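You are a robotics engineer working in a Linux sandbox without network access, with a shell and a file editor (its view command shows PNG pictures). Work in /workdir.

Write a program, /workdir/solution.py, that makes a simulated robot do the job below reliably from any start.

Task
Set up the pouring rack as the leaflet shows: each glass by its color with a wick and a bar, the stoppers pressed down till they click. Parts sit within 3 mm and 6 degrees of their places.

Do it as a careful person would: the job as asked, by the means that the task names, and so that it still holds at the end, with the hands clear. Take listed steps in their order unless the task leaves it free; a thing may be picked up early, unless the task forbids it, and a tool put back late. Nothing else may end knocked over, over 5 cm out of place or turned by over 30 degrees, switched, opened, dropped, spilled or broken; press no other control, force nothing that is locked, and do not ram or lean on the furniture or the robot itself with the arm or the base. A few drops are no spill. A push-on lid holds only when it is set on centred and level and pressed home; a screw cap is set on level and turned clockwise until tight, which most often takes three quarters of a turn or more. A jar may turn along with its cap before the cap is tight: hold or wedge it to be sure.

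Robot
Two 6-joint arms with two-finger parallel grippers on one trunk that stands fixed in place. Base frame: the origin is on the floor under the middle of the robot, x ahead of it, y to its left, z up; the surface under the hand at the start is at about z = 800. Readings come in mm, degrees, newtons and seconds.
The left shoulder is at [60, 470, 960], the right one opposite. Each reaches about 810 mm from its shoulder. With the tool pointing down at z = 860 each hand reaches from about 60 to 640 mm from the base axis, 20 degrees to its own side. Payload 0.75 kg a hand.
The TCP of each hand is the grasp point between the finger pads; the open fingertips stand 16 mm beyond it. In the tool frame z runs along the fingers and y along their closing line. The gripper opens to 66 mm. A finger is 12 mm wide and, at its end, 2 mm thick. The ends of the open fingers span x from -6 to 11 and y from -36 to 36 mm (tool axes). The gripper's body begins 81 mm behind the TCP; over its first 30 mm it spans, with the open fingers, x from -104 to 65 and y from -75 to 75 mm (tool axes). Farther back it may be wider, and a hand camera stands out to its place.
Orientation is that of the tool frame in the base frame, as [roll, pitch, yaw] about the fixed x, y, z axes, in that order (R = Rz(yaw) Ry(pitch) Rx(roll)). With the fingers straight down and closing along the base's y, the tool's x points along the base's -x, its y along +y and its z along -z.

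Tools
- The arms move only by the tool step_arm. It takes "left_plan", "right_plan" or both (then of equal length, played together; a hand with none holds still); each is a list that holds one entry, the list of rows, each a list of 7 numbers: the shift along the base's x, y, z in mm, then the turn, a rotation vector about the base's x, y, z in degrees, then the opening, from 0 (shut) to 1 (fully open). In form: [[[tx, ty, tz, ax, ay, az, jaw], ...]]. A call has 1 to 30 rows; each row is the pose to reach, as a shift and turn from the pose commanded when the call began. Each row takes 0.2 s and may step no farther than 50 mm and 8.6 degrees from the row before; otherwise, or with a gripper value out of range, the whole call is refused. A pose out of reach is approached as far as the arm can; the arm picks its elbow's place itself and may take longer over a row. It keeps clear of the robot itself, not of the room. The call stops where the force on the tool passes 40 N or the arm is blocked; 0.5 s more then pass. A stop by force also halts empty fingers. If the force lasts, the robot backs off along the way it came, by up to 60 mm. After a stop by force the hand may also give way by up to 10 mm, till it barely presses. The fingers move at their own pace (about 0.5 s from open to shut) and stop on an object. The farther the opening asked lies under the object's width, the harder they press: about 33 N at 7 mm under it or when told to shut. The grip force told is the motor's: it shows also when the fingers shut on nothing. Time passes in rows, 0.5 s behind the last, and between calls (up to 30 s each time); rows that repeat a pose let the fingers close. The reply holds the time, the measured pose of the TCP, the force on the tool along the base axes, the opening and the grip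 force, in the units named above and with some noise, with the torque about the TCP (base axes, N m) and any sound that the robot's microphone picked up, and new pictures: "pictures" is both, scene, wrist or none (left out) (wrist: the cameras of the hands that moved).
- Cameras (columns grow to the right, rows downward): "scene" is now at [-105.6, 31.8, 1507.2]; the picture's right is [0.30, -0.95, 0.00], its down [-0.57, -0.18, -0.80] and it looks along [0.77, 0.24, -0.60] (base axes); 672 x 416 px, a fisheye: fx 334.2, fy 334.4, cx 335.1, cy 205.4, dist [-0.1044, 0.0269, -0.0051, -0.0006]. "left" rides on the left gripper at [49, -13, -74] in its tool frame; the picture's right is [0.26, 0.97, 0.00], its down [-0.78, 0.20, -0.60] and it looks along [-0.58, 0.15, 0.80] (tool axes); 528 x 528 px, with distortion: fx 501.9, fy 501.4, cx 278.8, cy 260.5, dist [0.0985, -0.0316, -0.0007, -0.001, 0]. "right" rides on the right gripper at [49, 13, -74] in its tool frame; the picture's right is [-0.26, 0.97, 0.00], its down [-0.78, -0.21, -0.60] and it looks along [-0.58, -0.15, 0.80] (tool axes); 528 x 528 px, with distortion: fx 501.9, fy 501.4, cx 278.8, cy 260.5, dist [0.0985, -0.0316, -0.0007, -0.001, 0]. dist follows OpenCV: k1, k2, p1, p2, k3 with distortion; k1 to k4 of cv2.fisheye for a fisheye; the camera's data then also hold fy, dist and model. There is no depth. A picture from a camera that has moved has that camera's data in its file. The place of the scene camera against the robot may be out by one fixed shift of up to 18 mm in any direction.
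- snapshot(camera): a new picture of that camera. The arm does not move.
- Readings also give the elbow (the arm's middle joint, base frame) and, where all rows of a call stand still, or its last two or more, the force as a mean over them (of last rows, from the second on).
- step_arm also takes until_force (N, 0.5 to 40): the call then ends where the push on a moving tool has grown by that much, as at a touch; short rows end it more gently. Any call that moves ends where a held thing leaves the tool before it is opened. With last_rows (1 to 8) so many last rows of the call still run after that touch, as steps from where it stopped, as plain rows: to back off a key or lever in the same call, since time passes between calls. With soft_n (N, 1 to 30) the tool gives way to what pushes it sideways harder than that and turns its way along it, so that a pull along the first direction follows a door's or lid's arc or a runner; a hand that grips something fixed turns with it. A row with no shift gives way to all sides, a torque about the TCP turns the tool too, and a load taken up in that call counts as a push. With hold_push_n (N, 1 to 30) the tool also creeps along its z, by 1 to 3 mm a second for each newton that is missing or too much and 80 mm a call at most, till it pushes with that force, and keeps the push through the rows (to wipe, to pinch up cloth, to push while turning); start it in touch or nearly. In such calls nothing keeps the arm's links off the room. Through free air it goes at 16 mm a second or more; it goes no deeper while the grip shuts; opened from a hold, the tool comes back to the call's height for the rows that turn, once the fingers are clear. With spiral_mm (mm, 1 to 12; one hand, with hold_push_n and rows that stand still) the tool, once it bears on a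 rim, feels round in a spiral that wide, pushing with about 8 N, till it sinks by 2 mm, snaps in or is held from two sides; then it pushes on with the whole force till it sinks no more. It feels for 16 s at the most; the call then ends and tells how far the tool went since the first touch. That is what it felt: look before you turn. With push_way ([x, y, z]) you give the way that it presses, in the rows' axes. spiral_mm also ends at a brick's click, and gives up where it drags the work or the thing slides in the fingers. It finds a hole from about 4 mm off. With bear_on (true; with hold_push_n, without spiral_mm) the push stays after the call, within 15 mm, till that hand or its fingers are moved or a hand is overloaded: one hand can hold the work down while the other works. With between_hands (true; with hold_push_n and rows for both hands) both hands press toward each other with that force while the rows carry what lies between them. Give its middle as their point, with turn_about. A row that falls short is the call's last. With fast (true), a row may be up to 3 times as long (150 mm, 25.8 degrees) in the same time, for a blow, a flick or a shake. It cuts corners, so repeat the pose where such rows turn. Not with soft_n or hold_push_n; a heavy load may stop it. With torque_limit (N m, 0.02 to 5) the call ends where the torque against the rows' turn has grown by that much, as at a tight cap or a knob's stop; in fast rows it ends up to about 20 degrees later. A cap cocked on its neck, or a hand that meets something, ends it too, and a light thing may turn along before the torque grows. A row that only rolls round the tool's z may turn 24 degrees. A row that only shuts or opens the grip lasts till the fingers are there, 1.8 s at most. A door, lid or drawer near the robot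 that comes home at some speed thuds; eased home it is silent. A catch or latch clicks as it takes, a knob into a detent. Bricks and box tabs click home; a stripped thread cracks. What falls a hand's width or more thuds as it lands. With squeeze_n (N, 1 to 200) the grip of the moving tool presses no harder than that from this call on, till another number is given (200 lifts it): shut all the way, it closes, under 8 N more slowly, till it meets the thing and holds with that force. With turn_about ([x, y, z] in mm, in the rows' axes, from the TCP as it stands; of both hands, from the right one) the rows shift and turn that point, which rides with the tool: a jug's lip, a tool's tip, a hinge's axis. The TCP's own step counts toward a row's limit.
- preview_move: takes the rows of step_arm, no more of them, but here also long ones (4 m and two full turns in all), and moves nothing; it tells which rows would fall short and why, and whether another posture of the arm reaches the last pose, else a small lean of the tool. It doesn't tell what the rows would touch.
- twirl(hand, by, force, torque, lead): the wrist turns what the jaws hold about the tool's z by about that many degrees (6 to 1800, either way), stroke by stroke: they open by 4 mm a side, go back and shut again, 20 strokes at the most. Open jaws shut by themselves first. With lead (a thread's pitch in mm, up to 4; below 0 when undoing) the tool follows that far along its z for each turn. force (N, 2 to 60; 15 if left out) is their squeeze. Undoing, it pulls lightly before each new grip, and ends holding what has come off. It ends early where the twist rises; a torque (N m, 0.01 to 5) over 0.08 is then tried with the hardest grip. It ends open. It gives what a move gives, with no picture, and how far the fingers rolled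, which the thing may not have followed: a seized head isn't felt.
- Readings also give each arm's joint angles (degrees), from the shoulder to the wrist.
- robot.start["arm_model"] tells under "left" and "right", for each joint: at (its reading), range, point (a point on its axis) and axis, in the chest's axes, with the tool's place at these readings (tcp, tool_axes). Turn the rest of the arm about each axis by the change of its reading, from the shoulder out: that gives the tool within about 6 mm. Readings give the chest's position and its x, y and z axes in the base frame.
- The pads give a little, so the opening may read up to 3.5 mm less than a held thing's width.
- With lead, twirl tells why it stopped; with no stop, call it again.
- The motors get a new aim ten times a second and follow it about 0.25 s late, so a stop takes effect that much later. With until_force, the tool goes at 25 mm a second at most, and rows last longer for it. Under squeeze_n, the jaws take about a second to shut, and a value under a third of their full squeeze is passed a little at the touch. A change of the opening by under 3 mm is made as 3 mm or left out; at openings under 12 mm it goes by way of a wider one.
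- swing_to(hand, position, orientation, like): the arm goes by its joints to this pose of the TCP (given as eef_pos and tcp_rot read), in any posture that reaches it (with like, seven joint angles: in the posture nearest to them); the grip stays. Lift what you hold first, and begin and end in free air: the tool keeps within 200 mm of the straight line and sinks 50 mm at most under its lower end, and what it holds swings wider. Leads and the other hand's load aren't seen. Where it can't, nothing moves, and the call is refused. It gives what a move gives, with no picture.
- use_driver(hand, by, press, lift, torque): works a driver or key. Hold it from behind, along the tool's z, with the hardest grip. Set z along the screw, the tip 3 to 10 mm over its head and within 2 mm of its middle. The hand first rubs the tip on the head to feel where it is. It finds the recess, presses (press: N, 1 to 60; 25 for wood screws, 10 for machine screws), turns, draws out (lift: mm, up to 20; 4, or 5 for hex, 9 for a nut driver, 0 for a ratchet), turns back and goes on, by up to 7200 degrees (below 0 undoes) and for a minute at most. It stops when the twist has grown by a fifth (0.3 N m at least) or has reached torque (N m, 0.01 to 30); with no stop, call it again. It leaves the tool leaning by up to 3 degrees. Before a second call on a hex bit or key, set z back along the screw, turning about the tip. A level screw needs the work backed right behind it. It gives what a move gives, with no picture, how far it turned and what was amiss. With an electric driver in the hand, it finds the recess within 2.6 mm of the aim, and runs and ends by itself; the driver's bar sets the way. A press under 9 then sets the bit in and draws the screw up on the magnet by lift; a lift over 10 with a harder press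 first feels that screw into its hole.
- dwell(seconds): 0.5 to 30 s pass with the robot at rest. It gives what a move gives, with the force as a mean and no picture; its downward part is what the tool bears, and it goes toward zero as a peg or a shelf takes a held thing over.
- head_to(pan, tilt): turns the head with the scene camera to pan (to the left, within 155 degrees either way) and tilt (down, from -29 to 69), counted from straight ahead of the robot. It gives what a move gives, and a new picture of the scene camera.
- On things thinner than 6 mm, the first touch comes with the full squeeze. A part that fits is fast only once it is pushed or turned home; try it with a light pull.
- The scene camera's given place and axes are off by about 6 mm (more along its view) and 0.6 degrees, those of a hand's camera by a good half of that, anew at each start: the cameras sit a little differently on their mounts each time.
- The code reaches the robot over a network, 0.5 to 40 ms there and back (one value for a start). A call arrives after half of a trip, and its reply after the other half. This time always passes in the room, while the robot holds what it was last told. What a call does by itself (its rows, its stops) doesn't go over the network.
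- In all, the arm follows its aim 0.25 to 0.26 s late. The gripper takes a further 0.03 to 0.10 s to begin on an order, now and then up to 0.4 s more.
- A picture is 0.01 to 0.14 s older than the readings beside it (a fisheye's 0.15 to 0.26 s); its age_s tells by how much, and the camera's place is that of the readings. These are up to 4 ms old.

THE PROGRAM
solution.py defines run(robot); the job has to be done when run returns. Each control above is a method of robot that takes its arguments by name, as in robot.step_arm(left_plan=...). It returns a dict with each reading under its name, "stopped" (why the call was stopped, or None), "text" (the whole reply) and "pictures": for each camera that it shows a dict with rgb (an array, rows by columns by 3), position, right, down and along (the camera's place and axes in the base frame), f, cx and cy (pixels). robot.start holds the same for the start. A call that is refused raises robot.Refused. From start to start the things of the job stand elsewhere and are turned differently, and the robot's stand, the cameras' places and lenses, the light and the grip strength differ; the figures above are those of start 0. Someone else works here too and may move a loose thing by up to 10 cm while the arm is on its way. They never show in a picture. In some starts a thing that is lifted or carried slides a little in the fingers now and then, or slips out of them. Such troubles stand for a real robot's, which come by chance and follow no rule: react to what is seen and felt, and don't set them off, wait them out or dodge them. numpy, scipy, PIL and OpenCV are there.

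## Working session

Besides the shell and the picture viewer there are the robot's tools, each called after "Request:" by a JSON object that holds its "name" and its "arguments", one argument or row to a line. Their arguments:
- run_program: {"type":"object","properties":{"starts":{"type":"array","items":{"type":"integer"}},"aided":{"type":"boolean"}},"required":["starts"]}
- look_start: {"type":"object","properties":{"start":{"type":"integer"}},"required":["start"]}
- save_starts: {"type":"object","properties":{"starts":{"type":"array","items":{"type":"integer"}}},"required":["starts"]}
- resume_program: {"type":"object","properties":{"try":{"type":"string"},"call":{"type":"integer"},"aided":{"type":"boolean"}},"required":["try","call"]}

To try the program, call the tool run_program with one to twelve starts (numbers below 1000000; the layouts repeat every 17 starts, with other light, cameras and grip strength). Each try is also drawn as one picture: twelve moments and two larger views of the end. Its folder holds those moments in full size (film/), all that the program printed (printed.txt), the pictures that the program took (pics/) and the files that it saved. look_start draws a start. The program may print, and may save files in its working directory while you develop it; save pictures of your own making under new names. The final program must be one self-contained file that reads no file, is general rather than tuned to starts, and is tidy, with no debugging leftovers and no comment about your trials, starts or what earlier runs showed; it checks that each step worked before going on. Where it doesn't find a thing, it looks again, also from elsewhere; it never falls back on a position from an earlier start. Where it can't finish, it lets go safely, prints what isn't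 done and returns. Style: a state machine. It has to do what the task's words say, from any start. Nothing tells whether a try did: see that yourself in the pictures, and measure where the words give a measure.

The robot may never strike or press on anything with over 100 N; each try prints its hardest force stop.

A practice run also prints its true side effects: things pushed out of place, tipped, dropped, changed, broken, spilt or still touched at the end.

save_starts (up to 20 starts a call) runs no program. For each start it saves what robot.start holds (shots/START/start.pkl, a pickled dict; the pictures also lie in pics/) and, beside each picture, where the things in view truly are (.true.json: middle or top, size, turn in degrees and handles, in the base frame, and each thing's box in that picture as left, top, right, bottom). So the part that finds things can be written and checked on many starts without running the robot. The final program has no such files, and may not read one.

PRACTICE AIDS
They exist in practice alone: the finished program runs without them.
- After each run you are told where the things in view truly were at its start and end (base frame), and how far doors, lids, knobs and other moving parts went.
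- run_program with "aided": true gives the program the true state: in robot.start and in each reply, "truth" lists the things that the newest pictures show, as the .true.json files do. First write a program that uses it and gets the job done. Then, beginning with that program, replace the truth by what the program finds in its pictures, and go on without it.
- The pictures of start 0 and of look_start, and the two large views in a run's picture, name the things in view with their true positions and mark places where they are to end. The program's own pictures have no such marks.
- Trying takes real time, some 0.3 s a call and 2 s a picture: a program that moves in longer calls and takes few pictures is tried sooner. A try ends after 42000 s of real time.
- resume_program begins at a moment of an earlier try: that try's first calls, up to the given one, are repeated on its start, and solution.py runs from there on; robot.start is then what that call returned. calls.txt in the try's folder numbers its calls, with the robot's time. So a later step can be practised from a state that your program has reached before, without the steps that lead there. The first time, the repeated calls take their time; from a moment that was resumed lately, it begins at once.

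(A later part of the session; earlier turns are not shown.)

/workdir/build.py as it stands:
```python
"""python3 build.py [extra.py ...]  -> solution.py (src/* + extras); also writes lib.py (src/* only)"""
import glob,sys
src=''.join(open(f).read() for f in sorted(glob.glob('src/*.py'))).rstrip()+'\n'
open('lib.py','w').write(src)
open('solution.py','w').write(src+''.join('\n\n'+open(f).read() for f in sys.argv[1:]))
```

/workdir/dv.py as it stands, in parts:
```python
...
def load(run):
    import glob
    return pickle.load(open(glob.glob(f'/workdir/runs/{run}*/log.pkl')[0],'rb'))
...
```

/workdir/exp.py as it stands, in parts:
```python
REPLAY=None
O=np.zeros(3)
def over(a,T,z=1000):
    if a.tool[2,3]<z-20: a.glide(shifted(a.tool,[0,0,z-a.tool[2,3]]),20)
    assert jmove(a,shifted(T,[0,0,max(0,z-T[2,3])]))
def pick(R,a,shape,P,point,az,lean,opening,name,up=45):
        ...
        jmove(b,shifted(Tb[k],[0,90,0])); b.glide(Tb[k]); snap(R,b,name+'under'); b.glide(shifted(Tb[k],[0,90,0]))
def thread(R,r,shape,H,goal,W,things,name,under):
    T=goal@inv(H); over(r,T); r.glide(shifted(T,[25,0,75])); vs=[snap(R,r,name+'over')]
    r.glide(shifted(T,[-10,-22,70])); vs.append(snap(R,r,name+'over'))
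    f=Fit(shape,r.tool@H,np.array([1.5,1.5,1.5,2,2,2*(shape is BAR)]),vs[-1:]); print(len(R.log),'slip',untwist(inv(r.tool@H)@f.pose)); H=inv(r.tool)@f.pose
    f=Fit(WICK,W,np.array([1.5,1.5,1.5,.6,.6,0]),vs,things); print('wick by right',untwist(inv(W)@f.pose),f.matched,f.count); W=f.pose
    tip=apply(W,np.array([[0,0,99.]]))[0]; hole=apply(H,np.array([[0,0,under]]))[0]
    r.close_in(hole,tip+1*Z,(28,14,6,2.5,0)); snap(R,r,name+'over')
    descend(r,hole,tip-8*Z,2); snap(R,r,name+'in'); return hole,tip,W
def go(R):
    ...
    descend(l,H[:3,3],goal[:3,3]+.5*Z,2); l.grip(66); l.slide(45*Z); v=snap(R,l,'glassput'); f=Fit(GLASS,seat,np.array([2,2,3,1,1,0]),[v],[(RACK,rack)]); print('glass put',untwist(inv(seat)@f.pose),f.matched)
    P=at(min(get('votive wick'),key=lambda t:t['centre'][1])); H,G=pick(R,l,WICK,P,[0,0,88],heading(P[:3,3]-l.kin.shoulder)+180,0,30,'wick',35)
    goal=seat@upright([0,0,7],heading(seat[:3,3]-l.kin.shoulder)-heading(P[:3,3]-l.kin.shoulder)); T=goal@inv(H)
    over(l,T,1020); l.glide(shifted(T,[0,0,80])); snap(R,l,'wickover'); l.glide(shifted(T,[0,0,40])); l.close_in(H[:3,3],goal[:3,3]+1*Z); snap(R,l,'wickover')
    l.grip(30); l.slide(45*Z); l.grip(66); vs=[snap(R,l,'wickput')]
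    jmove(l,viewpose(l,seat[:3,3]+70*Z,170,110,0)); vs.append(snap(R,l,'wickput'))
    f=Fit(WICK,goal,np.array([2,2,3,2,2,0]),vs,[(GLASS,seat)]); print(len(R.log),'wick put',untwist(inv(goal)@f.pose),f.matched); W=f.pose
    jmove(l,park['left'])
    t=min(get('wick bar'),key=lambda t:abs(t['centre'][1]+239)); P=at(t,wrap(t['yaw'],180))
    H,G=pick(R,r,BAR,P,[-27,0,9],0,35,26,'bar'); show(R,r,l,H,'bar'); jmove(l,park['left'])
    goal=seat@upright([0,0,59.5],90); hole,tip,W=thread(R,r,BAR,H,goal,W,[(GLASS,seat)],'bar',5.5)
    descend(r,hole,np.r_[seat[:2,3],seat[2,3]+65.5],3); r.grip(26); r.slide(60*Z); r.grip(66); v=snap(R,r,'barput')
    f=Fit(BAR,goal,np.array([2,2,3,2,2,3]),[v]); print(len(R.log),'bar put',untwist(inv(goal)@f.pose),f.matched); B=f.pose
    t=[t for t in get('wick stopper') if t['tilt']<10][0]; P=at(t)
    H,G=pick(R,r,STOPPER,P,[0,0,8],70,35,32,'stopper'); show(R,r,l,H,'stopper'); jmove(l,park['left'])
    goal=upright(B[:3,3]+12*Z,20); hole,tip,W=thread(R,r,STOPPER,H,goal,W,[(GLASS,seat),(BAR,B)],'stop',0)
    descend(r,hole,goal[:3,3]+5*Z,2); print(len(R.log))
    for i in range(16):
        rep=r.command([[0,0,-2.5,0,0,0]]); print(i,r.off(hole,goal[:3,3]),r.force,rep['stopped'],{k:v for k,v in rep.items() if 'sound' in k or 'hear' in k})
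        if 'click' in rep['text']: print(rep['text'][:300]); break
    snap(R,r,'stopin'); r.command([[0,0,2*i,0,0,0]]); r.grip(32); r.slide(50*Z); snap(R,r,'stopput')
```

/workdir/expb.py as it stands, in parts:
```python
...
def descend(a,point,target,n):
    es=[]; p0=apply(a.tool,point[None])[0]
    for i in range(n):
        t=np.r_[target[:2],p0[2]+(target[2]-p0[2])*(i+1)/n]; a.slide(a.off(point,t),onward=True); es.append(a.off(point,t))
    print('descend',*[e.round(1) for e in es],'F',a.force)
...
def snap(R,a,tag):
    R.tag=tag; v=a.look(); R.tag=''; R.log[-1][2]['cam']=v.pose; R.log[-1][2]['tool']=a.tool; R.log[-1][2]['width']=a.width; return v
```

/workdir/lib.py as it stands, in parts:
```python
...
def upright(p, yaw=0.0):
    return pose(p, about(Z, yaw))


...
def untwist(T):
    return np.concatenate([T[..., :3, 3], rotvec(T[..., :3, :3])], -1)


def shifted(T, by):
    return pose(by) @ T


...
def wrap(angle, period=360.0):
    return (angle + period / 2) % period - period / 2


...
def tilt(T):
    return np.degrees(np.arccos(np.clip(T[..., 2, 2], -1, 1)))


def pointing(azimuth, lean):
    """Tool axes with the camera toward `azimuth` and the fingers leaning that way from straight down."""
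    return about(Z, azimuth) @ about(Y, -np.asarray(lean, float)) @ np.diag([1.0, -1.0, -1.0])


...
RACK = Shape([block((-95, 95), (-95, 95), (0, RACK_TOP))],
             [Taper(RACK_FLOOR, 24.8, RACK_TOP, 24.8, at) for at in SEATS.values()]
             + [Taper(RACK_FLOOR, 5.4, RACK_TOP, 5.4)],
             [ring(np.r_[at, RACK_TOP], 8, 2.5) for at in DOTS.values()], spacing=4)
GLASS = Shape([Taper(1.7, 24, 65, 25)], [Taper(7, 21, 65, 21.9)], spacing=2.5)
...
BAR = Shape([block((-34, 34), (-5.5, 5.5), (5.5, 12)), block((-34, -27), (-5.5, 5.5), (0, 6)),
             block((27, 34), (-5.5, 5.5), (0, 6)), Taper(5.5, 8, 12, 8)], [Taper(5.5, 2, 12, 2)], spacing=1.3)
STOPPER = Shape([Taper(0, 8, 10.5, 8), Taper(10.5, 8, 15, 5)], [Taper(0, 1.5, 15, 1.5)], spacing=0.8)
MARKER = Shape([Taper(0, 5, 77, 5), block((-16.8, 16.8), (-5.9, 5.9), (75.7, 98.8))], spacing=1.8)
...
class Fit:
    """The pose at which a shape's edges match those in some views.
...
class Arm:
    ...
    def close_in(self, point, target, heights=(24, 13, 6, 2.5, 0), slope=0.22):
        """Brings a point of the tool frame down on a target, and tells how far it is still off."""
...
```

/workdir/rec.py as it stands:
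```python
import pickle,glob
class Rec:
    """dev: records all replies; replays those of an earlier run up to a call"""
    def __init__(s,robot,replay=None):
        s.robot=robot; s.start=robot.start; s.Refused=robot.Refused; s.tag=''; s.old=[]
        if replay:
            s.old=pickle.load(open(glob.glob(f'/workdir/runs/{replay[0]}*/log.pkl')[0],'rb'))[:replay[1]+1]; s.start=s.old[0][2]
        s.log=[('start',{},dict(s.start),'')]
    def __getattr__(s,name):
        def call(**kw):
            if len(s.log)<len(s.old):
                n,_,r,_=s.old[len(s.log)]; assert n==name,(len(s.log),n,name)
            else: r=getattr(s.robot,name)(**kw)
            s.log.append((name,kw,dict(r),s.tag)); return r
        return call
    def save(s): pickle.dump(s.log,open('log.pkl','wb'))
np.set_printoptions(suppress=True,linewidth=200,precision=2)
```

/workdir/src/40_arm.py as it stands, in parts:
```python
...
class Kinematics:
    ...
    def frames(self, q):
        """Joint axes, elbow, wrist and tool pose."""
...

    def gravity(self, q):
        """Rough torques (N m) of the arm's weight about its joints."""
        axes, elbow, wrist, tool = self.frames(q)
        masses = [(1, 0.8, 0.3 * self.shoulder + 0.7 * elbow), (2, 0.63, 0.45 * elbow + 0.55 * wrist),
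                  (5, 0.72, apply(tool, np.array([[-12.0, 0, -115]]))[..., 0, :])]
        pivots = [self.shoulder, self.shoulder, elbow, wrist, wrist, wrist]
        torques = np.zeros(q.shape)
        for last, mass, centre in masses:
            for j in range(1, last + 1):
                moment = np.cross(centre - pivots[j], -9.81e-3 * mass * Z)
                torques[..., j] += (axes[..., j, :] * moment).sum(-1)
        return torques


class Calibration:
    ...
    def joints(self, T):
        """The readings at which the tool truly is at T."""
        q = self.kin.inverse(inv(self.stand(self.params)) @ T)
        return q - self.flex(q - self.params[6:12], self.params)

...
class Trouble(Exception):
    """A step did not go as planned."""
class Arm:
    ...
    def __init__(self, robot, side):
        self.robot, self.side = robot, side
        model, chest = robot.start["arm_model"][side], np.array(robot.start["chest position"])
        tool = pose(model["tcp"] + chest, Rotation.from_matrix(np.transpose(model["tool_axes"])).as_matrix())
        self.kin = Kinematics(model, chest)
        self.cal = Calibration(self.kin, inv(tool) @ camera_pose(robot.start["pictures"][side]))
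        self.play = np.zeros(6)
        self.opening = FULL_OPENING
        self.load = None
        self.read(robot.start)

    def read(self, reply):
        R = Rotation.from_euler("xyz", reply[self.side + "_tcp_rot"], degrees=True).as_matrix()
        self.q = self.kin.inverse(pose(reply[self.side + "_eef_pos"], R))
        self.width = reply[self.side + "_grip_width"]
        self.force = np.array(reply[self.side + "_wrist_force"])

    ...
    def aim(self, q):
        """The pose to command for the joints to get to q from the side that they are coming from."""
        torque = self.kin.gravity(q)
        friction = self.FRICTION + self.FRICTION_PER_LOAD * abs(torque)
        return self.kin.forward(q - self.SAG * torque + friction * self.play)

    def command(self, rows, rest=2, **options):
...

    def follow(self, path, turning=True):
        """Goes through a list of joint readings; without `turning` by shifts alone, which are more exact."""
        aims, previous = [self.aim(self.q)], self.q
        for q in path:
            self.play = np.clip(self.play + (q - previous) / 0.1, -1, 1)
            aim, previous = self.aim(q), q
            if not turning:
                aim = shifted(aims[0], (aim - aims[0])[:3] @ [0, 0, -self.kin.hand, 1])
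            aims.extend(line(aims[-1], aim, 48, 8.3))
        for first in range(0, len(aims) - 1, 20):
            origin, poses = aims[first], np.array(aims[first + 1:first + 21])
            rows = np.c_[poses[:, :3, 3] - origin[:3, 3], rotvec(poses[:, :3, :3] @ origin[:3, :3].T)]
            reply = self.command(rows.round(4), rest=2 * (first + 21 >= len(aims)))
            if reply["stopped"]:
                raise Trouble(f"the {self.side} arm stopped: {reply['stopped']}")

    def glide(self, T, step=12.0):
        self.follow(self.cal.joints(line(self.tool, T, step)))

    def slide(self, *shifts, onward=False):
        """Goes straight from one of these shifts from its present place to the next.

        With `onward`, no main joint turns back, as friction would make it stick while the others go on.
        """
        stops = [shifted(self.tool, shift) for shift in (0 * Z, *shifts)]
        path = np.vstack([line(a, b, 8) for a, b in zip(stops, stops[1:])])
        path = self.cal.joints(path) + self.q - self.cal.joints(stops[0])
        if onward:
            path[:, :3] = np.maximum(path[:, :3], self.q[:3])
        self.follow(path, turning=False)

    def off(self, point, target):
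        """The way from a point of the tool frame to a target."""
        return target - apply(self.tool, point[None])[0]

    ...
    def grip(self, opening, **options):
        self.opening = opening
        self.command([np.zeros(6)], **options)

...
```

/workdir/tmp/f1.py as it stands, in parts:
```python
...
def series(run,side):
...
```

View /workdir/tmp/m.png

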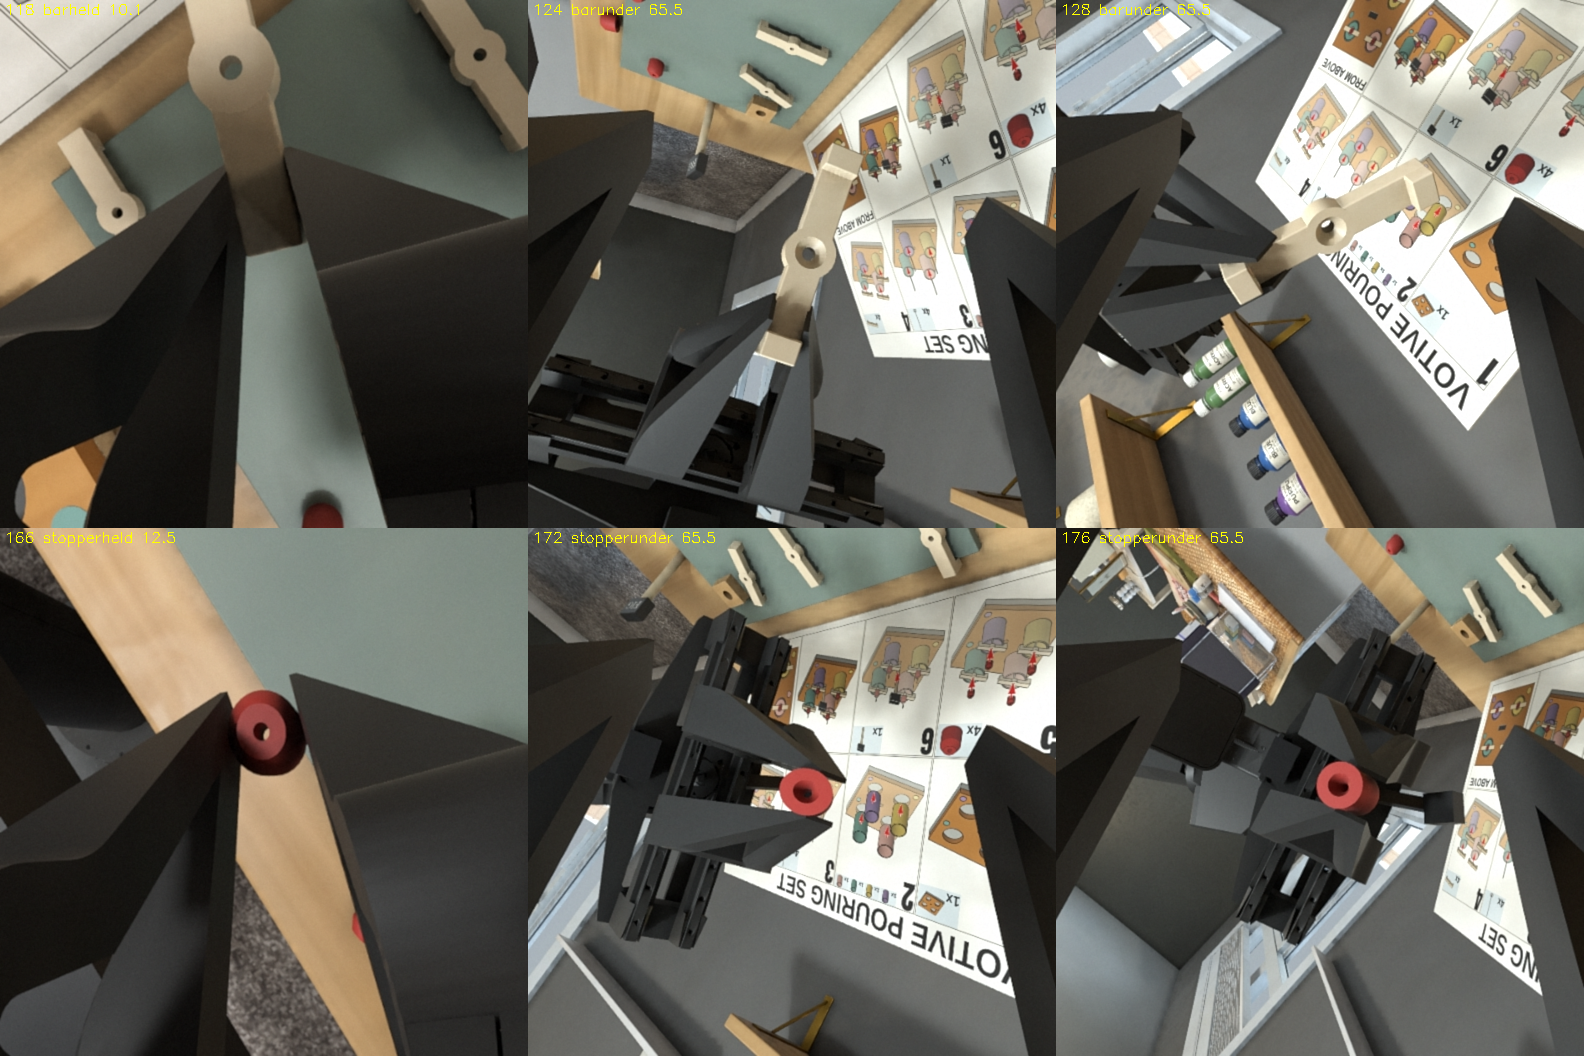

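View /workdir/tmp/m2.png

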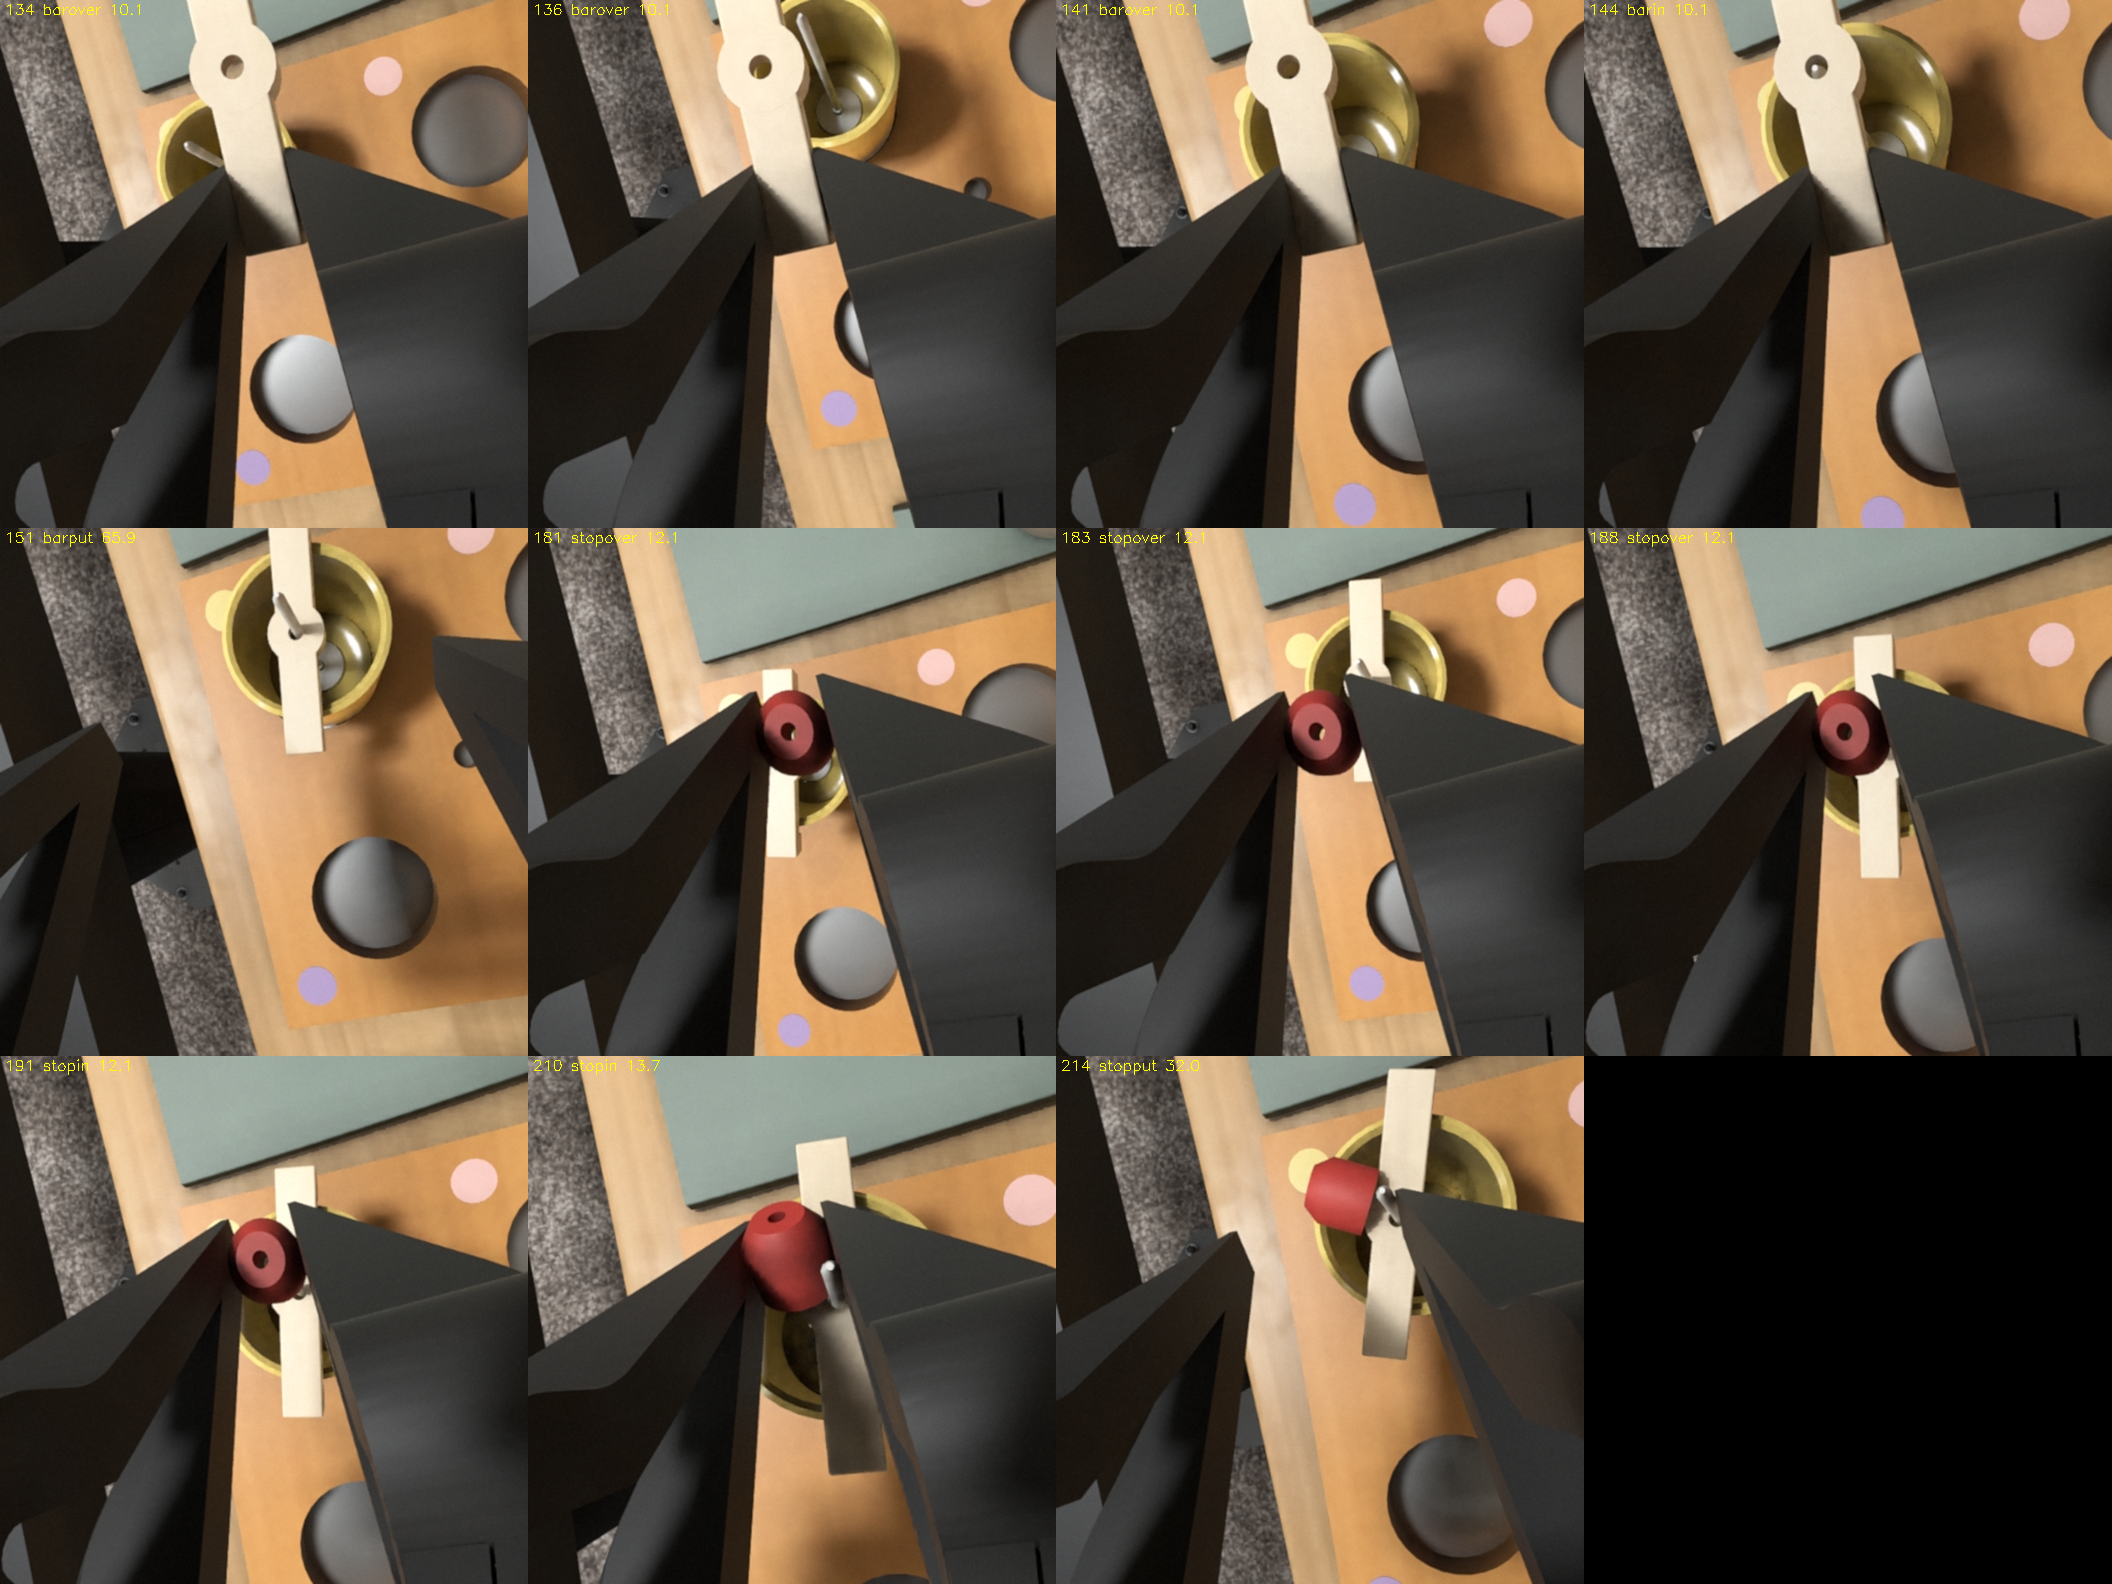

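```bash
cd /workdir
cat > tmp/f2.py <<'E'
import sys; sys.path.insert(0,'/workdir/tmp')
from f1 import *
for d in series(sys.argv[1],sys.argv[2]):
    if int(sys.argv[3])<=d['i']<=int(sys.argv[4]): print(d['i'],'dc',d['dc'].round(2),'dq',d['dq'].round(2),'F',d['F'].round(1),'q',d['q'].round(0))
E
python3 tmp/f2.py 011 right 133 150;  python3 tmp/f2.py 011 right 180 200
```

```text
133 dc [-2.46  4.4   1.24  3.51 -4.07 -5.86] dq [-2.08  4.09  1.09  3.68 -4.26 -5.76] F [0.6 1.5 1.8] q [ 54.  20.  88.  26.  43. 130.]
135 dc [ 2.5  -7.35 10.67  0.41 -4.84  0.92] dq [ 2.03 -5.92  9.91  0.24 -4.12  1.12] F [ 3.7  4.7 -0.3] q [ 56.  14.  98.  26.  39. 131.]
137 dc [ 0.39  6.12 -4.74  0.52 -1.4  -0.48] dq [ 0.53  4.76 -4.28  0.2  -2.12  0.21] F [0.7 0.7 2.2] q [ 56.  19.  94.  26.  37. 131.]
138 dc [ 0.08  0.31  1.84  1.29 -1.96 -1.55] dq [ 0.01  0.32  1.69  1.19 -1.69 -1.57] F [1.1 1.  2. ] q [ 56.  19.  96.  27.  35. 129.]
139 dc [ 0.15  0.29  0.37  0.33 -0.65 -0.33] dq [ 0.1   0.17  0.45  0.51 -0.62 -0.41] F [1.  0.6 2.2] q [ 56.  19.  96.  28.  34. 129.]
140 dc [ 0.08  0.32  0.2   0.3  -0.49 -0.32] dq [ 0.17  0.35  0.38  0.24 -0.65 -0.26] F [0.6 0.3 1.9] q [ 57.  20.  96.  28.  34. 129.]
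142 dc [ 0.13  0.32  0.37  0.4  -0.66 -0.4 ] dq [ 0.01  0.41  0.21  0.54 -0.65 -0.68] F [1.  0.7 1.7] q [ 57.  20.  97.  29.  33. 128.]
143 dc [-0.    0.3   0.37  0.5  -0.58 -0.6 ] dq [ 0.11  0.4   0.26  0.38 -0.48 -0.41] F [0.5 0.3 1.8] q [ 57.  20.  97.  29.  33. 128.]
145 dc [ 0.    0.74  1.14  1.51 -1.63 -1.78] dq [ 0.1   0.59  1.31  1.49 -1.83 -1.67] F [1.  1.  1.8] q [ 57.  21.  98.  31.  31. 126.]
146 dc [ 0.    1.11  0.57  1.5  -1.43 -1.74] dq [ 0.06  1.12  0.46  1.36 -1.38 -1.54] F [1.  0.6 2.2] q [ 57.  22.  99.  32.  29. 124.]
147 dc [-0.    1.04  0.78  1.81 -1.53 -2.06] dq [ 0.    0.71  0.66  2.22 -1.63 -2.42] F [ 0.2 -0.4  5.5] q [ 57.  23.  99.  34.  28. 122.]
148 dc [0. 0. 0. 0. 0. 0.] dq [ 0.11 -0.01  0.    0.29  0.22 -0.33] F [-1.3 -1.9  7. ] q [ 57.  23.  99.  35.  28. 122.]
149 dc [ 0.05 -6.4  -5.19 -8.97 10.05 10.69] dq [ 0.09 -4.78 -3.83 -9.02  9.97 10.14] F [ 0.3 -0.5 -3.1] q [ 57.  18.  95.  25.  38. 132.]
150 dc [0. 0. 0. 0. 0. 0.] dq [ 0.05 -0.08 -0.01 -0.37 -0.12  0.44] F [ 0.7  0.5 -2.5] q [ 57.  18.  95.  25.  38. 132.]
180 dc [-2.71  3.61 -1.21  2.13 -1.45 -4.05] dq [-2.16  3.64 -1.4   1.83 -1.07 -3.66] F [-3.9 -5.  -0.8] q [ 55.  24.  80.  25.  48. 131.]
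182 dc [ 2.33 -8.   12.7   0.84 -5.96 -0.5 ] dq [ 1.83 -7.03 12.04  0.32 -6.48 -0.44] F [3.5 5.2 0. ] q [ 57.  17.  92.  25.  42. 131.]
184 dc [ 0.61  6.83 -4.95  0.53 -1.94 -0.43] dq [ 0.57  5.2  -4.49  0.46 -2.05 -0.16] F [0.8 0.9 2.1] q [ 58.  22.  87.  25.  40. 131.]
185 dc [ 0.14  0.45  1.71  1.09 -2.   -1.33] dq [ 0.11  0.47  1.93  1.37 -2.27 -1.64] F [1.  0.8 2.1] q [ 58.  23.  89.  27.  37. 129.]
186 dc [ 0.08  0.19  0.2   0.17 -0.38 -0.18] dq [ 0.07  0.2   0.19  0.18 -0.38 -0.2 ] F [0.9 1.1 2.3] q [ 58.  23.  89.  27.  37. 129.]
187 dc [ 0.08  0.18  0.21  0.18 -0.39 -0.19] dq [ 0.09  0.16  0.23  0.18 -0.39 -0.18] F [0.6 1.2 2.2] q [ 58.  23.  89.  27.  37. 129.]
189 dc [ 0.21  0.24  0.59  0.37 -0.82 -0.36] dq [ 0.28  0.36  0.28  0.2  -0.69 -0.11] F [0.9 0.8 2.3] q [ 58.  23.  90.  27.  36. 128.]
190 dc [-0.    0.33  0.47  0.52 -0.71 -0.64] dq [ 0.    0.03  0.35  0.84 -1.03 -0.8 ] F [1.3 1.1 5.1] q [ 58.  23.  90.  28.  35. 128.]
192 dc [ 0.    0.24  2.66  2.13 -2.53 -2.56] dq [ 0.03 -0.55  1.79  2.41 -2.85 -2.37] F [ 2.8  2.5 13.9] q [ 58.  23.  92.  31.  32. 125.]
193 dc [-0.    1.4   3.66  4.79 -4.24 -5.53] dq [-0.02 -0.12  2.14  5.15 -4.54 -5.41] F [ 1.6  0.6 26. ] q [ 58.  23.  94.  36.  28. 120.]
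194 dc [ 0.    0.21  0.18  0.45 -0.32 -0.51] dq [-0.02  0.01  0.18  0.59 -0.27 -0.64] F [ 1.2  0.3 26. ] q [ 58.  23.  94.  36.  27. 119.]
195 dc [ 0.    0.22  0.18  0.46 -0.32 -0.52] dq [ 0.03 -0.01  0.13  0.18 -0.28 -0.23] F [ 0.8 -0.8 26.2] q [ 58.  23.  94.  37.  27. 119.]
196 dc [ 0.    0.22  0.18  0.47 -0.32 -0.53] dq [ 0.24  2.22  1.48  0.18 -0.39 -0.7 ] F [ 1.5  0.9 20.2] q [ 58.  25.  96.  37.  27. 118.]
197 dc [ 0.    0.24  0.14  0.47 -0.31 -0.52] dq [ 0.04  0.09 -0.    0.33 -0.12 -0.43] F [ 1.8  3.4 14. ] q [ 59.  25.  96.  37.  26. 118.]
198 dc [ 0.    0.24  0.14  0.47 -0.31 -0.53] dq [ 0.    0.04  0.02  0.24 -0.13 -0.3 ] F [ 0.9  0.  15.7] q [ 59.  25.  96.  37.  26. 118.]
199 dc [ 0.    0.24  0.14  0.48 -0.31 -0.53] dq [-0.03  0.13 -0.07  0.47 -0.2  -0.59] F [-0.4 -2.2 18.2] q [ 58.  25.  96.  38.  26. 117.]
200 dc [ 0.    0.24  0.14  0.49 -0.3  -0.54] dq [ 0.03  0.01  0.08  0.37 -0.3  -0.38] F [-0.2 -1.9 18.5] q [ 59.  25.  96.  38.  26. 117.]
```

```bash
cd /workdir && python3 - <<'E'
import sys; sys.path.insert(0,'/workdir/tmp')
from f1 import *
L=load('011')
for i in list(range(137,151)):
    r=L[i][2]
    if 'right_joint angles' in r: print(i,r['clock'],r['right_joint angles'],r['right_eef_pos'],'| L',r['left_joint angles'],r['left_eef_pos'])
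print()
for i in list(range(22,104,8)):
    r=L[i][2]
    if 'right_joint angles' in r: print(i,r['clock'],r['right_joint angles'],r['right_eef_pos'])
# statistics of dq-dc for pure translations with joint continuing forward
for run,side in(('011','left'),('011','right'),('010','left')):
    S=series(run,side); E=[]
    for a,b in zip(S,S[1:]):
        if b['turn']==0 and b['n']<=5 and abs(b['dc']).max()>0 and abs(b['F'][2])<3 and a['dq'][1]>0.05 and a['dq'][2]>0.05 and b['dc'][1]>0.05 and b['dc'][2]>0.05: E.append(b['dq']-b['dc'])
    print(run,side,len(E),np.mean(E,0),np.std(E,0))
E
```

```text
137 247.9 [56.3, 18.8, 0.0, 93.9, 26.4, 36.8, 130.7] [313.1, 5.7, 948.9] | L [12.6, -32.8, 0.0, 111.9, -1.2, 101.6, 12.2] [236.2, 434.5, 1101.7]
138 249.2 [56.4, 19.1, 0.0, 95.6, 27.6, 35.0, 129.2] [311.3, 3.2, 938.2] | L [12.6, -32.8, 0.0, 111.8, -1.2, 101.6, 12.2] [236.3, 434.7, 1101.8]
139 250.4 [56.5, 19.3, 0.0, 96.0, 28.0, 34.4, 128.8] [310.2, 3.4, 935.0] | L [12.6, -32.8, 0.0, 111.8, -1.2, 101.6, 12.2] [236.3, 434.7, 1101.9]
140 251.5 [56.6, 19.6, 0.0, 96.4, 28.4, 33.8, 128.4] [309.1, 3.8, 930.4] | L [12.6, -32.8, 0.0, 111.8, -1.2, 101.6, 12.2] [236.4, 434.7, 1101.9]
142 252.7 [56.6, 20.0, 0.0, 96.6, 28.8, 33.1, 127.9] [309.4, 4.5, 926.6] | L [12.6, -32.8, 0.0, 111.8, -1.2, 101.6, 12.2] [236.4, 434.7, 1102.0]
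143 253.8 [56.8, 20.4, 0.0, 96.9, 29.2, 32.6, 127.4] [308.5, 4.9, 922.2] | L [12.6, -32.8, 0.0, 111.8, -1.2, 101.6, 12.3] [236.4, 434.7, 1102.1]
145 255.2 [56.8, 21.0, 0.0, 98.1, 30.7, 30.9, 125.8] [307.1, 3.9, 912.0] | L [12.6, -32.8, 0.0, 111.8, -1.2, 101.6, 12.3] [236.4, 434.7, 1102.1]
146 256.5 [56.9, 22.1, 0.0, 98.7, 32.2, 29.4, 124.1] [307.2, 4.9, 901.6] | L [12.6, -32.8, 0.0, 111.8, -1.2, 101.6, 12.3] [236.4, 434.7, 1102.2]
147 257.9 [56.9, 22.8, 0.0, 99.3, 34.2, 27.9, 121.9] [307.5, 6.1, 894.7] | L [12.6, -32.8, 0.0, 111.7, -1.2, 101.6, 12.3] [236.5, 434.7, 1102.3]
148 259.2 [57.1, 22.8, 0.0, 99.3, 34.4, 28.0, 121.7] [305.7, 6.6, 894.7] | L [12.6, -32.8, 0.0, 111.7, -1.2, 101.7, 12.3] [236.5, 434.7, 1102.3]
149 261.7 [57.1, 18.1, 0.0, 95.4, 25.5, 38.0, 131.7] [300.4, -0.6, 942.6] | L [12.6, -32.8, 0.0, 111.7, -1.2, 101.7, 12.3] [236.4, 434.8, 1102.6]
150 263.1 [57.1, 18.0, 0.0, 95.4, 25.3, 37.9, 132.0] [300.9, -0.6, 943.3] | L [12.6, -32.8, 0.0, 111.7, -1.2, 101.7, 12.3] [236.4, 434.8, 1102.6]

22 49.6 [60.1, 39.8, 0.0, 49.5, 0.3, 104.2, 0.6] [303.5, -43.6, 962.2]
30 66.3 [15.2, -35.0, 0.0, 113.1, -0.8, 99.9, 12.6] [231.7, -426.3, 1102.2]
38 84.6 [15.1, -35.1, 0.0, 113.3, -0.8, 99.9, 12.7] [231.0, -426.7, 1101.1]
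46 98.4 [15.0, -35.2, 0.0, 113.4, -0.8, 99.9, 12.7] [230.9, -426.9, 1101.0]
54 108.8 [15.0, -35.2, 0.0, 113.4, -0.8, 99.9, 12.7] [230.9, -427.0, 1101.0]
62 121.9 [15.0, -35.2, 0.0, 113.4, -0.8, 99.9, 12.7] [231.1, -427.4, 1101.3]
70 133.0 [14.9, -35.2, 0.0, 113.4, -0.8, 99.9, 12.7] [231.1, -427.5, 1101.4]
94 164.8 [14.9, -35.2, 0.0, 113.4, -0.8, 99.9, 12.8] [231.1, -427.5, 1101.4]
011 left 10 [-0.03 -0.05  0.02 -0.02 -0.03 -0.08] [0.11 0.12 0.18 0.04 0.16 0.15]
011 right 11 [ 0.03 -0.02 -0.05 -0.1   0.    0.15] [0.07 0.14 0.14 0.26 0.1  0.32]
010 left 5 [-0.04  0.03 -0.03 -0.   -0.03 -0.03] [0.06 0.07 0.11 0.   0.09 0.08]
```

```bash
cd /workdir && python3 - <<'E'
s=open('src/40_arm.py').read()
s=s.replace('''            path[:, :3] = np.maximum(path[:, :3], self.q[:3])''','''            path[:, 1:3] = np.maximum(path[:, 1:3], self.q[1:3])''')
s=s.replace('''        torque = self.kin.gravity(q)
        friction = self.FRICTION + self.FRICTION_PER_LOAD * abs(torque)
        return''','''        torque = self.kin.gravity(q)
        friction = self.FRICTION + self.FRICTION_PER_LOAD * abs(torque)
        torque = torque + self.kin.torques(q, self.pressure * Z)
        return''')
s=s.replace('''    def gravity(self, q):''','''    def torques(self, q, force):
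        """Torques (N m) about the joints of a force on the tool."""
        axes, elbow, wrist, tool = self.frames(q)
        levers = tool[:3, 3] - [self.shoulder, self.shoulder, elbow, wrist, wrist, wrist]
        return (axes * np.cross(levers, force)).sum(-1) / 1000

    def gravity(self, q):''')
s=s.replace("        self.load = None\n","        self.pressure = 0.0\n        self.load = None\n")
s=s.replace('''    def follow(self, path, turning=True):''','''    def follow(self, path, turning=True, pressure=0.0):''')
s=s.replace('''        aims, previous = [self.aim(self.q)], self.q
        for q in path:
''','''        aims, previous = [self.aim(self.q)], self.q
        for q, self.pressure in zip(path, np.linspace(self.pressure, pressure, len(path) + 1)[1:]):
''')
s=s.replace('''                raise Trouble(f"the {self.side} arm stopped: {reply['stopped']}")
''','''                raise Trouble(f"the {self.side} arm stopped: {reply['stopped']}")
        return reply
''')
open('src/40_arm.py','w').write(s)
s=open('exp.py').read()
s=s.replace("REPLAY=None","REPLAY=('011',104)")
s=s[:s.index("    t=min(get('wick bar')")]+'''    t=min(get('wick bar'),key=lambda t:abs(t['centre'][1]+239)); P=at(t,wrap(t['yaw'],180))
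    H,G=pick(R,r,BAR,P,np.array([-28.5,0,5])-8.5*pointing(0,35)[:,2],0,35,26,'bar')
    goal=seat@upright([0,0,59.5],90); hole,tip,W=thread(R,r,BAR,H,goal,W,[(GLASS,seat)],'bar',5.5,[[25,0,75],[-10,-22,70]])
    r.close_in(hole,np.r_[seat[:2,3],seat[2,3]+65],(20,13,6,2.5,0),.1); print(r.force); snap(R,r,'barin'); r.grip(26); r.slide(60*Z); r.grip(66); v=snap(R,r,'barput')
    f=Fit(BAR,goal,np.array([2,2,1,1,1,3]),[v]); print(len(R.log),'bar put',untwist(inv(goal)@f.pose),f.matched); B=f.pose
    t=[t for t in get('wick stopper') if t['tilt']<10][0]; P=at(t)
    H,G=pick(R,r,STOPPER,P,np.array([0,0,5.5])-8.5*pointing(70,35)[:,2]+[*(3*pointing(70,0)[:2,0]),0],70,35,32,'stopper')
    goal=upright(B[:3,3]+12*Z,20); hole,tip,W=thread(R,r,STOPPER,H,goal,W,[(GLASS,seat),(BAR,B)],'stop',0,[[20,-32,70],[-15,-32,65]])
    r.close_in(hole,goal[:3,3]+4*Z,(16,11,5,0),.1); print(len(R.log),r.force)
    for i in range(16):
        q=r.cal.joints(shifted(r.tool,r.off(hole,goal[:3,3]))); rep=r.follow([q,q],pressure=2.5*i)
        print(i,r.off(hole,goal[:3,3]),r.force,tilt(r.tool@H).round(1),[k for k in rep if 'left' not in k and 'right' not in k][5:])
        if 'click' in rep['text']: print([x for x in rep['text'].split('\\n') if 'click' in x]); break
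    snap(R,r,'stopin'); r.follow([r.q,r.q]); print(r.force); r.grip(32); r.slide(50*Z); snap(R,r,'stopput')
    t=get('scent marker')[0]; P=at(t,wrap(t['yaw'],180)); print(len(R.log))
    H,G=pick(R,r,MARKER,P,[0,0,92],180,0,34,'marker',40)
    goal=rack@upright([0,0,16],90); T=goal@inv(H); over(r,T,1040); r.glide(shifted(T,[0,25,60])); v=snap(R,r,'markover')
    f=Fit(RACK,rack,np.array([1.5,1.5,1,.2,.2,.5]),[v],[(GLASS,seat),(MARKER,r.tool@H)]); print('rack',untwist(inv(rack)@f.pose),f.matched,f.count)
    r.close_in(H[:3,3],goal[:3,3]+14*Z); snap(R,r,'markover')
    for h in (10,6,2,0): descend(r,H[:3,3],goal[:3,3]+h*Z,1)
    snap(R,r,'markover'); r.grip(34); r.slide(50*Z); snap(R,r,'markput')
'''
s=s.replace("def thread(R,r,shape,H,goal,W,things,name,under):","def thread(R,r,shape,H,goal,W,things,name,under,offs):").replace("shifted(T,[25,0,75])","shifted(T,offs[0])").replace("shifted(T,[-10,-22,70])","shifted(T,offs[1])")
s=s.replace("(28,14,6,2.5,0))","(28,14,6,2.5,0),.12)")
open('exp.py','w').write(s)
E
python3 build.py rec.py expb.py exp.py; sed -n 100,106p runs/011_start13/calls.txt
```

```text
100 170.8 s snapshot
101 174.4 s step_arm
102 174.4 s snapshot
103 179.1 s step_arm
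104 180.2 s step_arm
105 184.8 s step_arm
106 188.1 s step_arm
```

Request:
{"name": "resume_program", "arguments": {
  "try": "011_start13",
  "call": 104,
  "aided": true
}}

```text
start 13: the program ran to its end; ended at 361 s after 125 calls; force stops 0; side effects: none; picture: runs/012_start13/film.png
truly, at the start (base frame, mm): pouring rack middle [357.0, -19.0, 814.0], turned -92.0 degrees; pink votive glass middle [447.0, 127.0, 841.0], turned -15.0 degrees; votive wick middle [311.0, 373.0, 857.0], turned -89.0 degrees; wick bar middle [457.0, -177.0, 814.0], turned -3.0 degrees; teal votive glass middle [437.0, 435.0, 837.0], turned 97.0 degrees; votive wick middle [312.0, 295.0, 857.0], turned -89.0 degrees; wick bar middle [447.0, -239.0, 814.0], turned 158.0 degrees; yellow votive glass middle [409.0, 219.0, 841.0], turned -89.0 degrees; votive wick middle [314.0, 217.0, 857.0], turned -89.0 degrees; wick bar middle [427.0, -312.0, 814.0], turned -1.0 degrees; purple votive glass middle [398.0, 349.0, 841.0], turned 139.0 degrees; votive wick middle [316.0, 139.0, 857.0], turned -89.0 degrees; wick bar middle [428.0, -394.0, 814.0], turned 156.0 degrees; scent marker middle [384.0, -490.0, 849.0], turned 79.0 degrees; wick stopper middle [290.0, -329.0, 815.0], turned 65.0 degrees; wick stopper middle [267.0, -399.0, 807.0], turned 106.0 degrees
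truly, at the end (base frame, mm): pouring rack middle [357.0, -19.0, 814.0], turned -92.0 degrees; pink votive glass middle [447.0, 127.0, 841.0], turned -15.0 degrees; votive wick middle [311.0, 373.0, 857.0], turned -89.0 degrees; wick bar middle [457.0, -177.0, 814.0], turned -3.0 degrees; teal votive glass middle [437.0, 435.0, 837.0], turned 97.0 degrees; votive wick middle [312.0, 295.0, 857.0], turned -89.0 degrees; wick bar middle [311.0, 30.0, 882.0], turned -89.0 degrees; yellow votive glass middle [312.0, 32.0, 849.0], turned -115.0 degrees; votive wick middle [314.0, 217.0, 857.0], turned -89.0 degrees; wick bar middle [427.0, -312.0, 814.0], turned -1.0 degrees; purple votive glass middle [398.0, 349.0, 841.0], turned 139.0 degrees; votive wick middle [311.0, 30.0, 873.0], turned -104.0 degrees; wick bar middle [428.0, -394.0, 814.0], turned 156.0 degrees; scent marker middle [351.0, 29.0, 841.0], turned 89.0 degrees; open ink pad middle [555.0, 10.0, 807.0], turned -90.0 degrees; self-inking stamp middle [550.0, 120.0, 835.0], turned -90.0 degrees
0.16 -0.17  0.12 -0.05  0.01 -0.08] F [ 2.4 -0.1  4. ]
in hand [ 1.08 -0.22 -0.52  0.34  0.46  0.  ] 0.73 58 [0.23 0.2  0.69 0.69 0.9  0.  ] w 12.9
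164 slip [-0.08  0.24 -1.06 -0.12 -1.66  0.  ]
wick by right [ 1.68 -0.63  0.7   0.22  0.02 -0.  ] 0.48214285714285715 81
close_in [ 0.09 -0.08  1.  ] [-1.5 -2.9 -2.6] [-0.1  0.3 -0.2] [-0.3 -0.5 -0.6] [0.7 0.2 0.7]
descend [ 1.7 -0.1  0.1] [ 2.  -1.1  0.5] F [-0.4  0.5  1.6]
close_in [ 0.12 -0.    1.  ] [ 2.3 -1.4  0.4] [ 1.2 -0.5 -0.7] [ 0.4 -0.1  0.2]
175 [0.4 0.9 2.5]
0 [ 0.08 -0.54 -0.85] [1.1 1.1 3.2] 0.9 ['head pan, tilt', 'truth', 'pictures']
1 [-0.37 -1.17 -0.4 ] [0.9 2.5 7.6] 1.4 ['head pan, tilt', 'truth', 'pictures']
2 [ 1.26  0.66 -0.64] [2.4 5.6 4.6] 1.5 ['head pan, tilt', 'truth', 'pictures']
3 [ 0.77  0.01 -0.43] [-3.  -2.9  8.3] 1.4 ['head pan, tilt', 'truth', 'pictures']
4 [ 0.21 -0.46  0.65] [-2.8 -2.9  9.6] 1.2 ['head pan, tilt', 'heard', 'truth', 'pictures']
5 [ 0.54 -0.1   0.65] [0.4 2.2 8.8] 1.1 ['head pan, tilt', 'truth', 'pictures']
6 [ 0.39 -0.1   0.67] [-1.   1.1  9.2] 1.1 ['head pan, tilt', 'truth', 'pictures']
7 [0.77 1.05 0.52] [1.1 2.3 7.6] 0.8 ['head pan, tilt', 'truth', 'pictures']
8 [0.29 0.4  0.87] [-2.5 -3.8 15.9] 0.8 ['head pan, tilt', 'truth', 'pictures']
9 [0.17 0.2  0.88] [-1.6 -1.3 16.2] 0.8 ['head pan, tilt', 'truth', 'pictures']
10 [-0.05  0.48  0.93] [-2.   0.4 18. ] 0.7 ['head pan, tilt', 'truth', 'pictures']
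11 [-0.05  0.48  0.93] [-1.9 -0.1 17.3] 0.7 ['head pan, tilt', 'truth', 'pictures']
12 [0.21 0.68 0.94] [-1.6 -1.8 18. ] 0.7 ['head pan, tilt', 'truth', 'pictures']
13 [0.25 0.68 0.92] [-0.1  0.8 20.4] 0.8 ['head pan, tilt', 'truth', 'pictures']
14 [0.14 0.95 1.06] [-3.2 -2.7 21.9] 0.9 ['head pan, tilt', 'truth', 'pictures']
15 [0.39 1.   1.06] [-3.5 -2.7 23. ] 1.0 ['head pan, tilt', 'truth', 'pictures']
[-2.5 -2.2 -0.4]
196
204 marker [ 387.12 -489.71  800.3     0.26   -0.16   79.49] 0.91
close_in [-0.05 -0.12  1.  ] [-1.7  0.5 -1.1] [0.2 0.8 0.3] [0.5 0.5 1.1]
width 10.9 moved [-0.   -0.1   0.1   0.01  0.1   0.  ] F [ 0.7 -0.3  5. ]
in hand [ 2.16 -0.1  -2.62  0.01  0.13 -0.02] 0.92 100 [0.18 0.08 0.56 0.12 0.11 0.44] w 10.9
rack [-0.27  0.36  0.11  0.01  0.01 -0.04] 0.9594594594594594 71
close_in [ 0.03 -0.37  1.  ] [ 2.3 -3.1 -1. ] [ 0.7 -2.8 -0.2] [-0.2  0.7  1.9] [-0.6  1.1  0.5]
descend [-1.3 -0.5 -3.6] F [-0.5 -1.1 10.7]
descend [-2.1 -6.4 -7.2] F [ 2.4  3.4 16.6]
descend [ -4.2 -20.8  -8.7] F [ 3.4  9.9 28.7]
descend [-1.9 -7.9 51.7] F [ 2.5  8.3 17.9]
```

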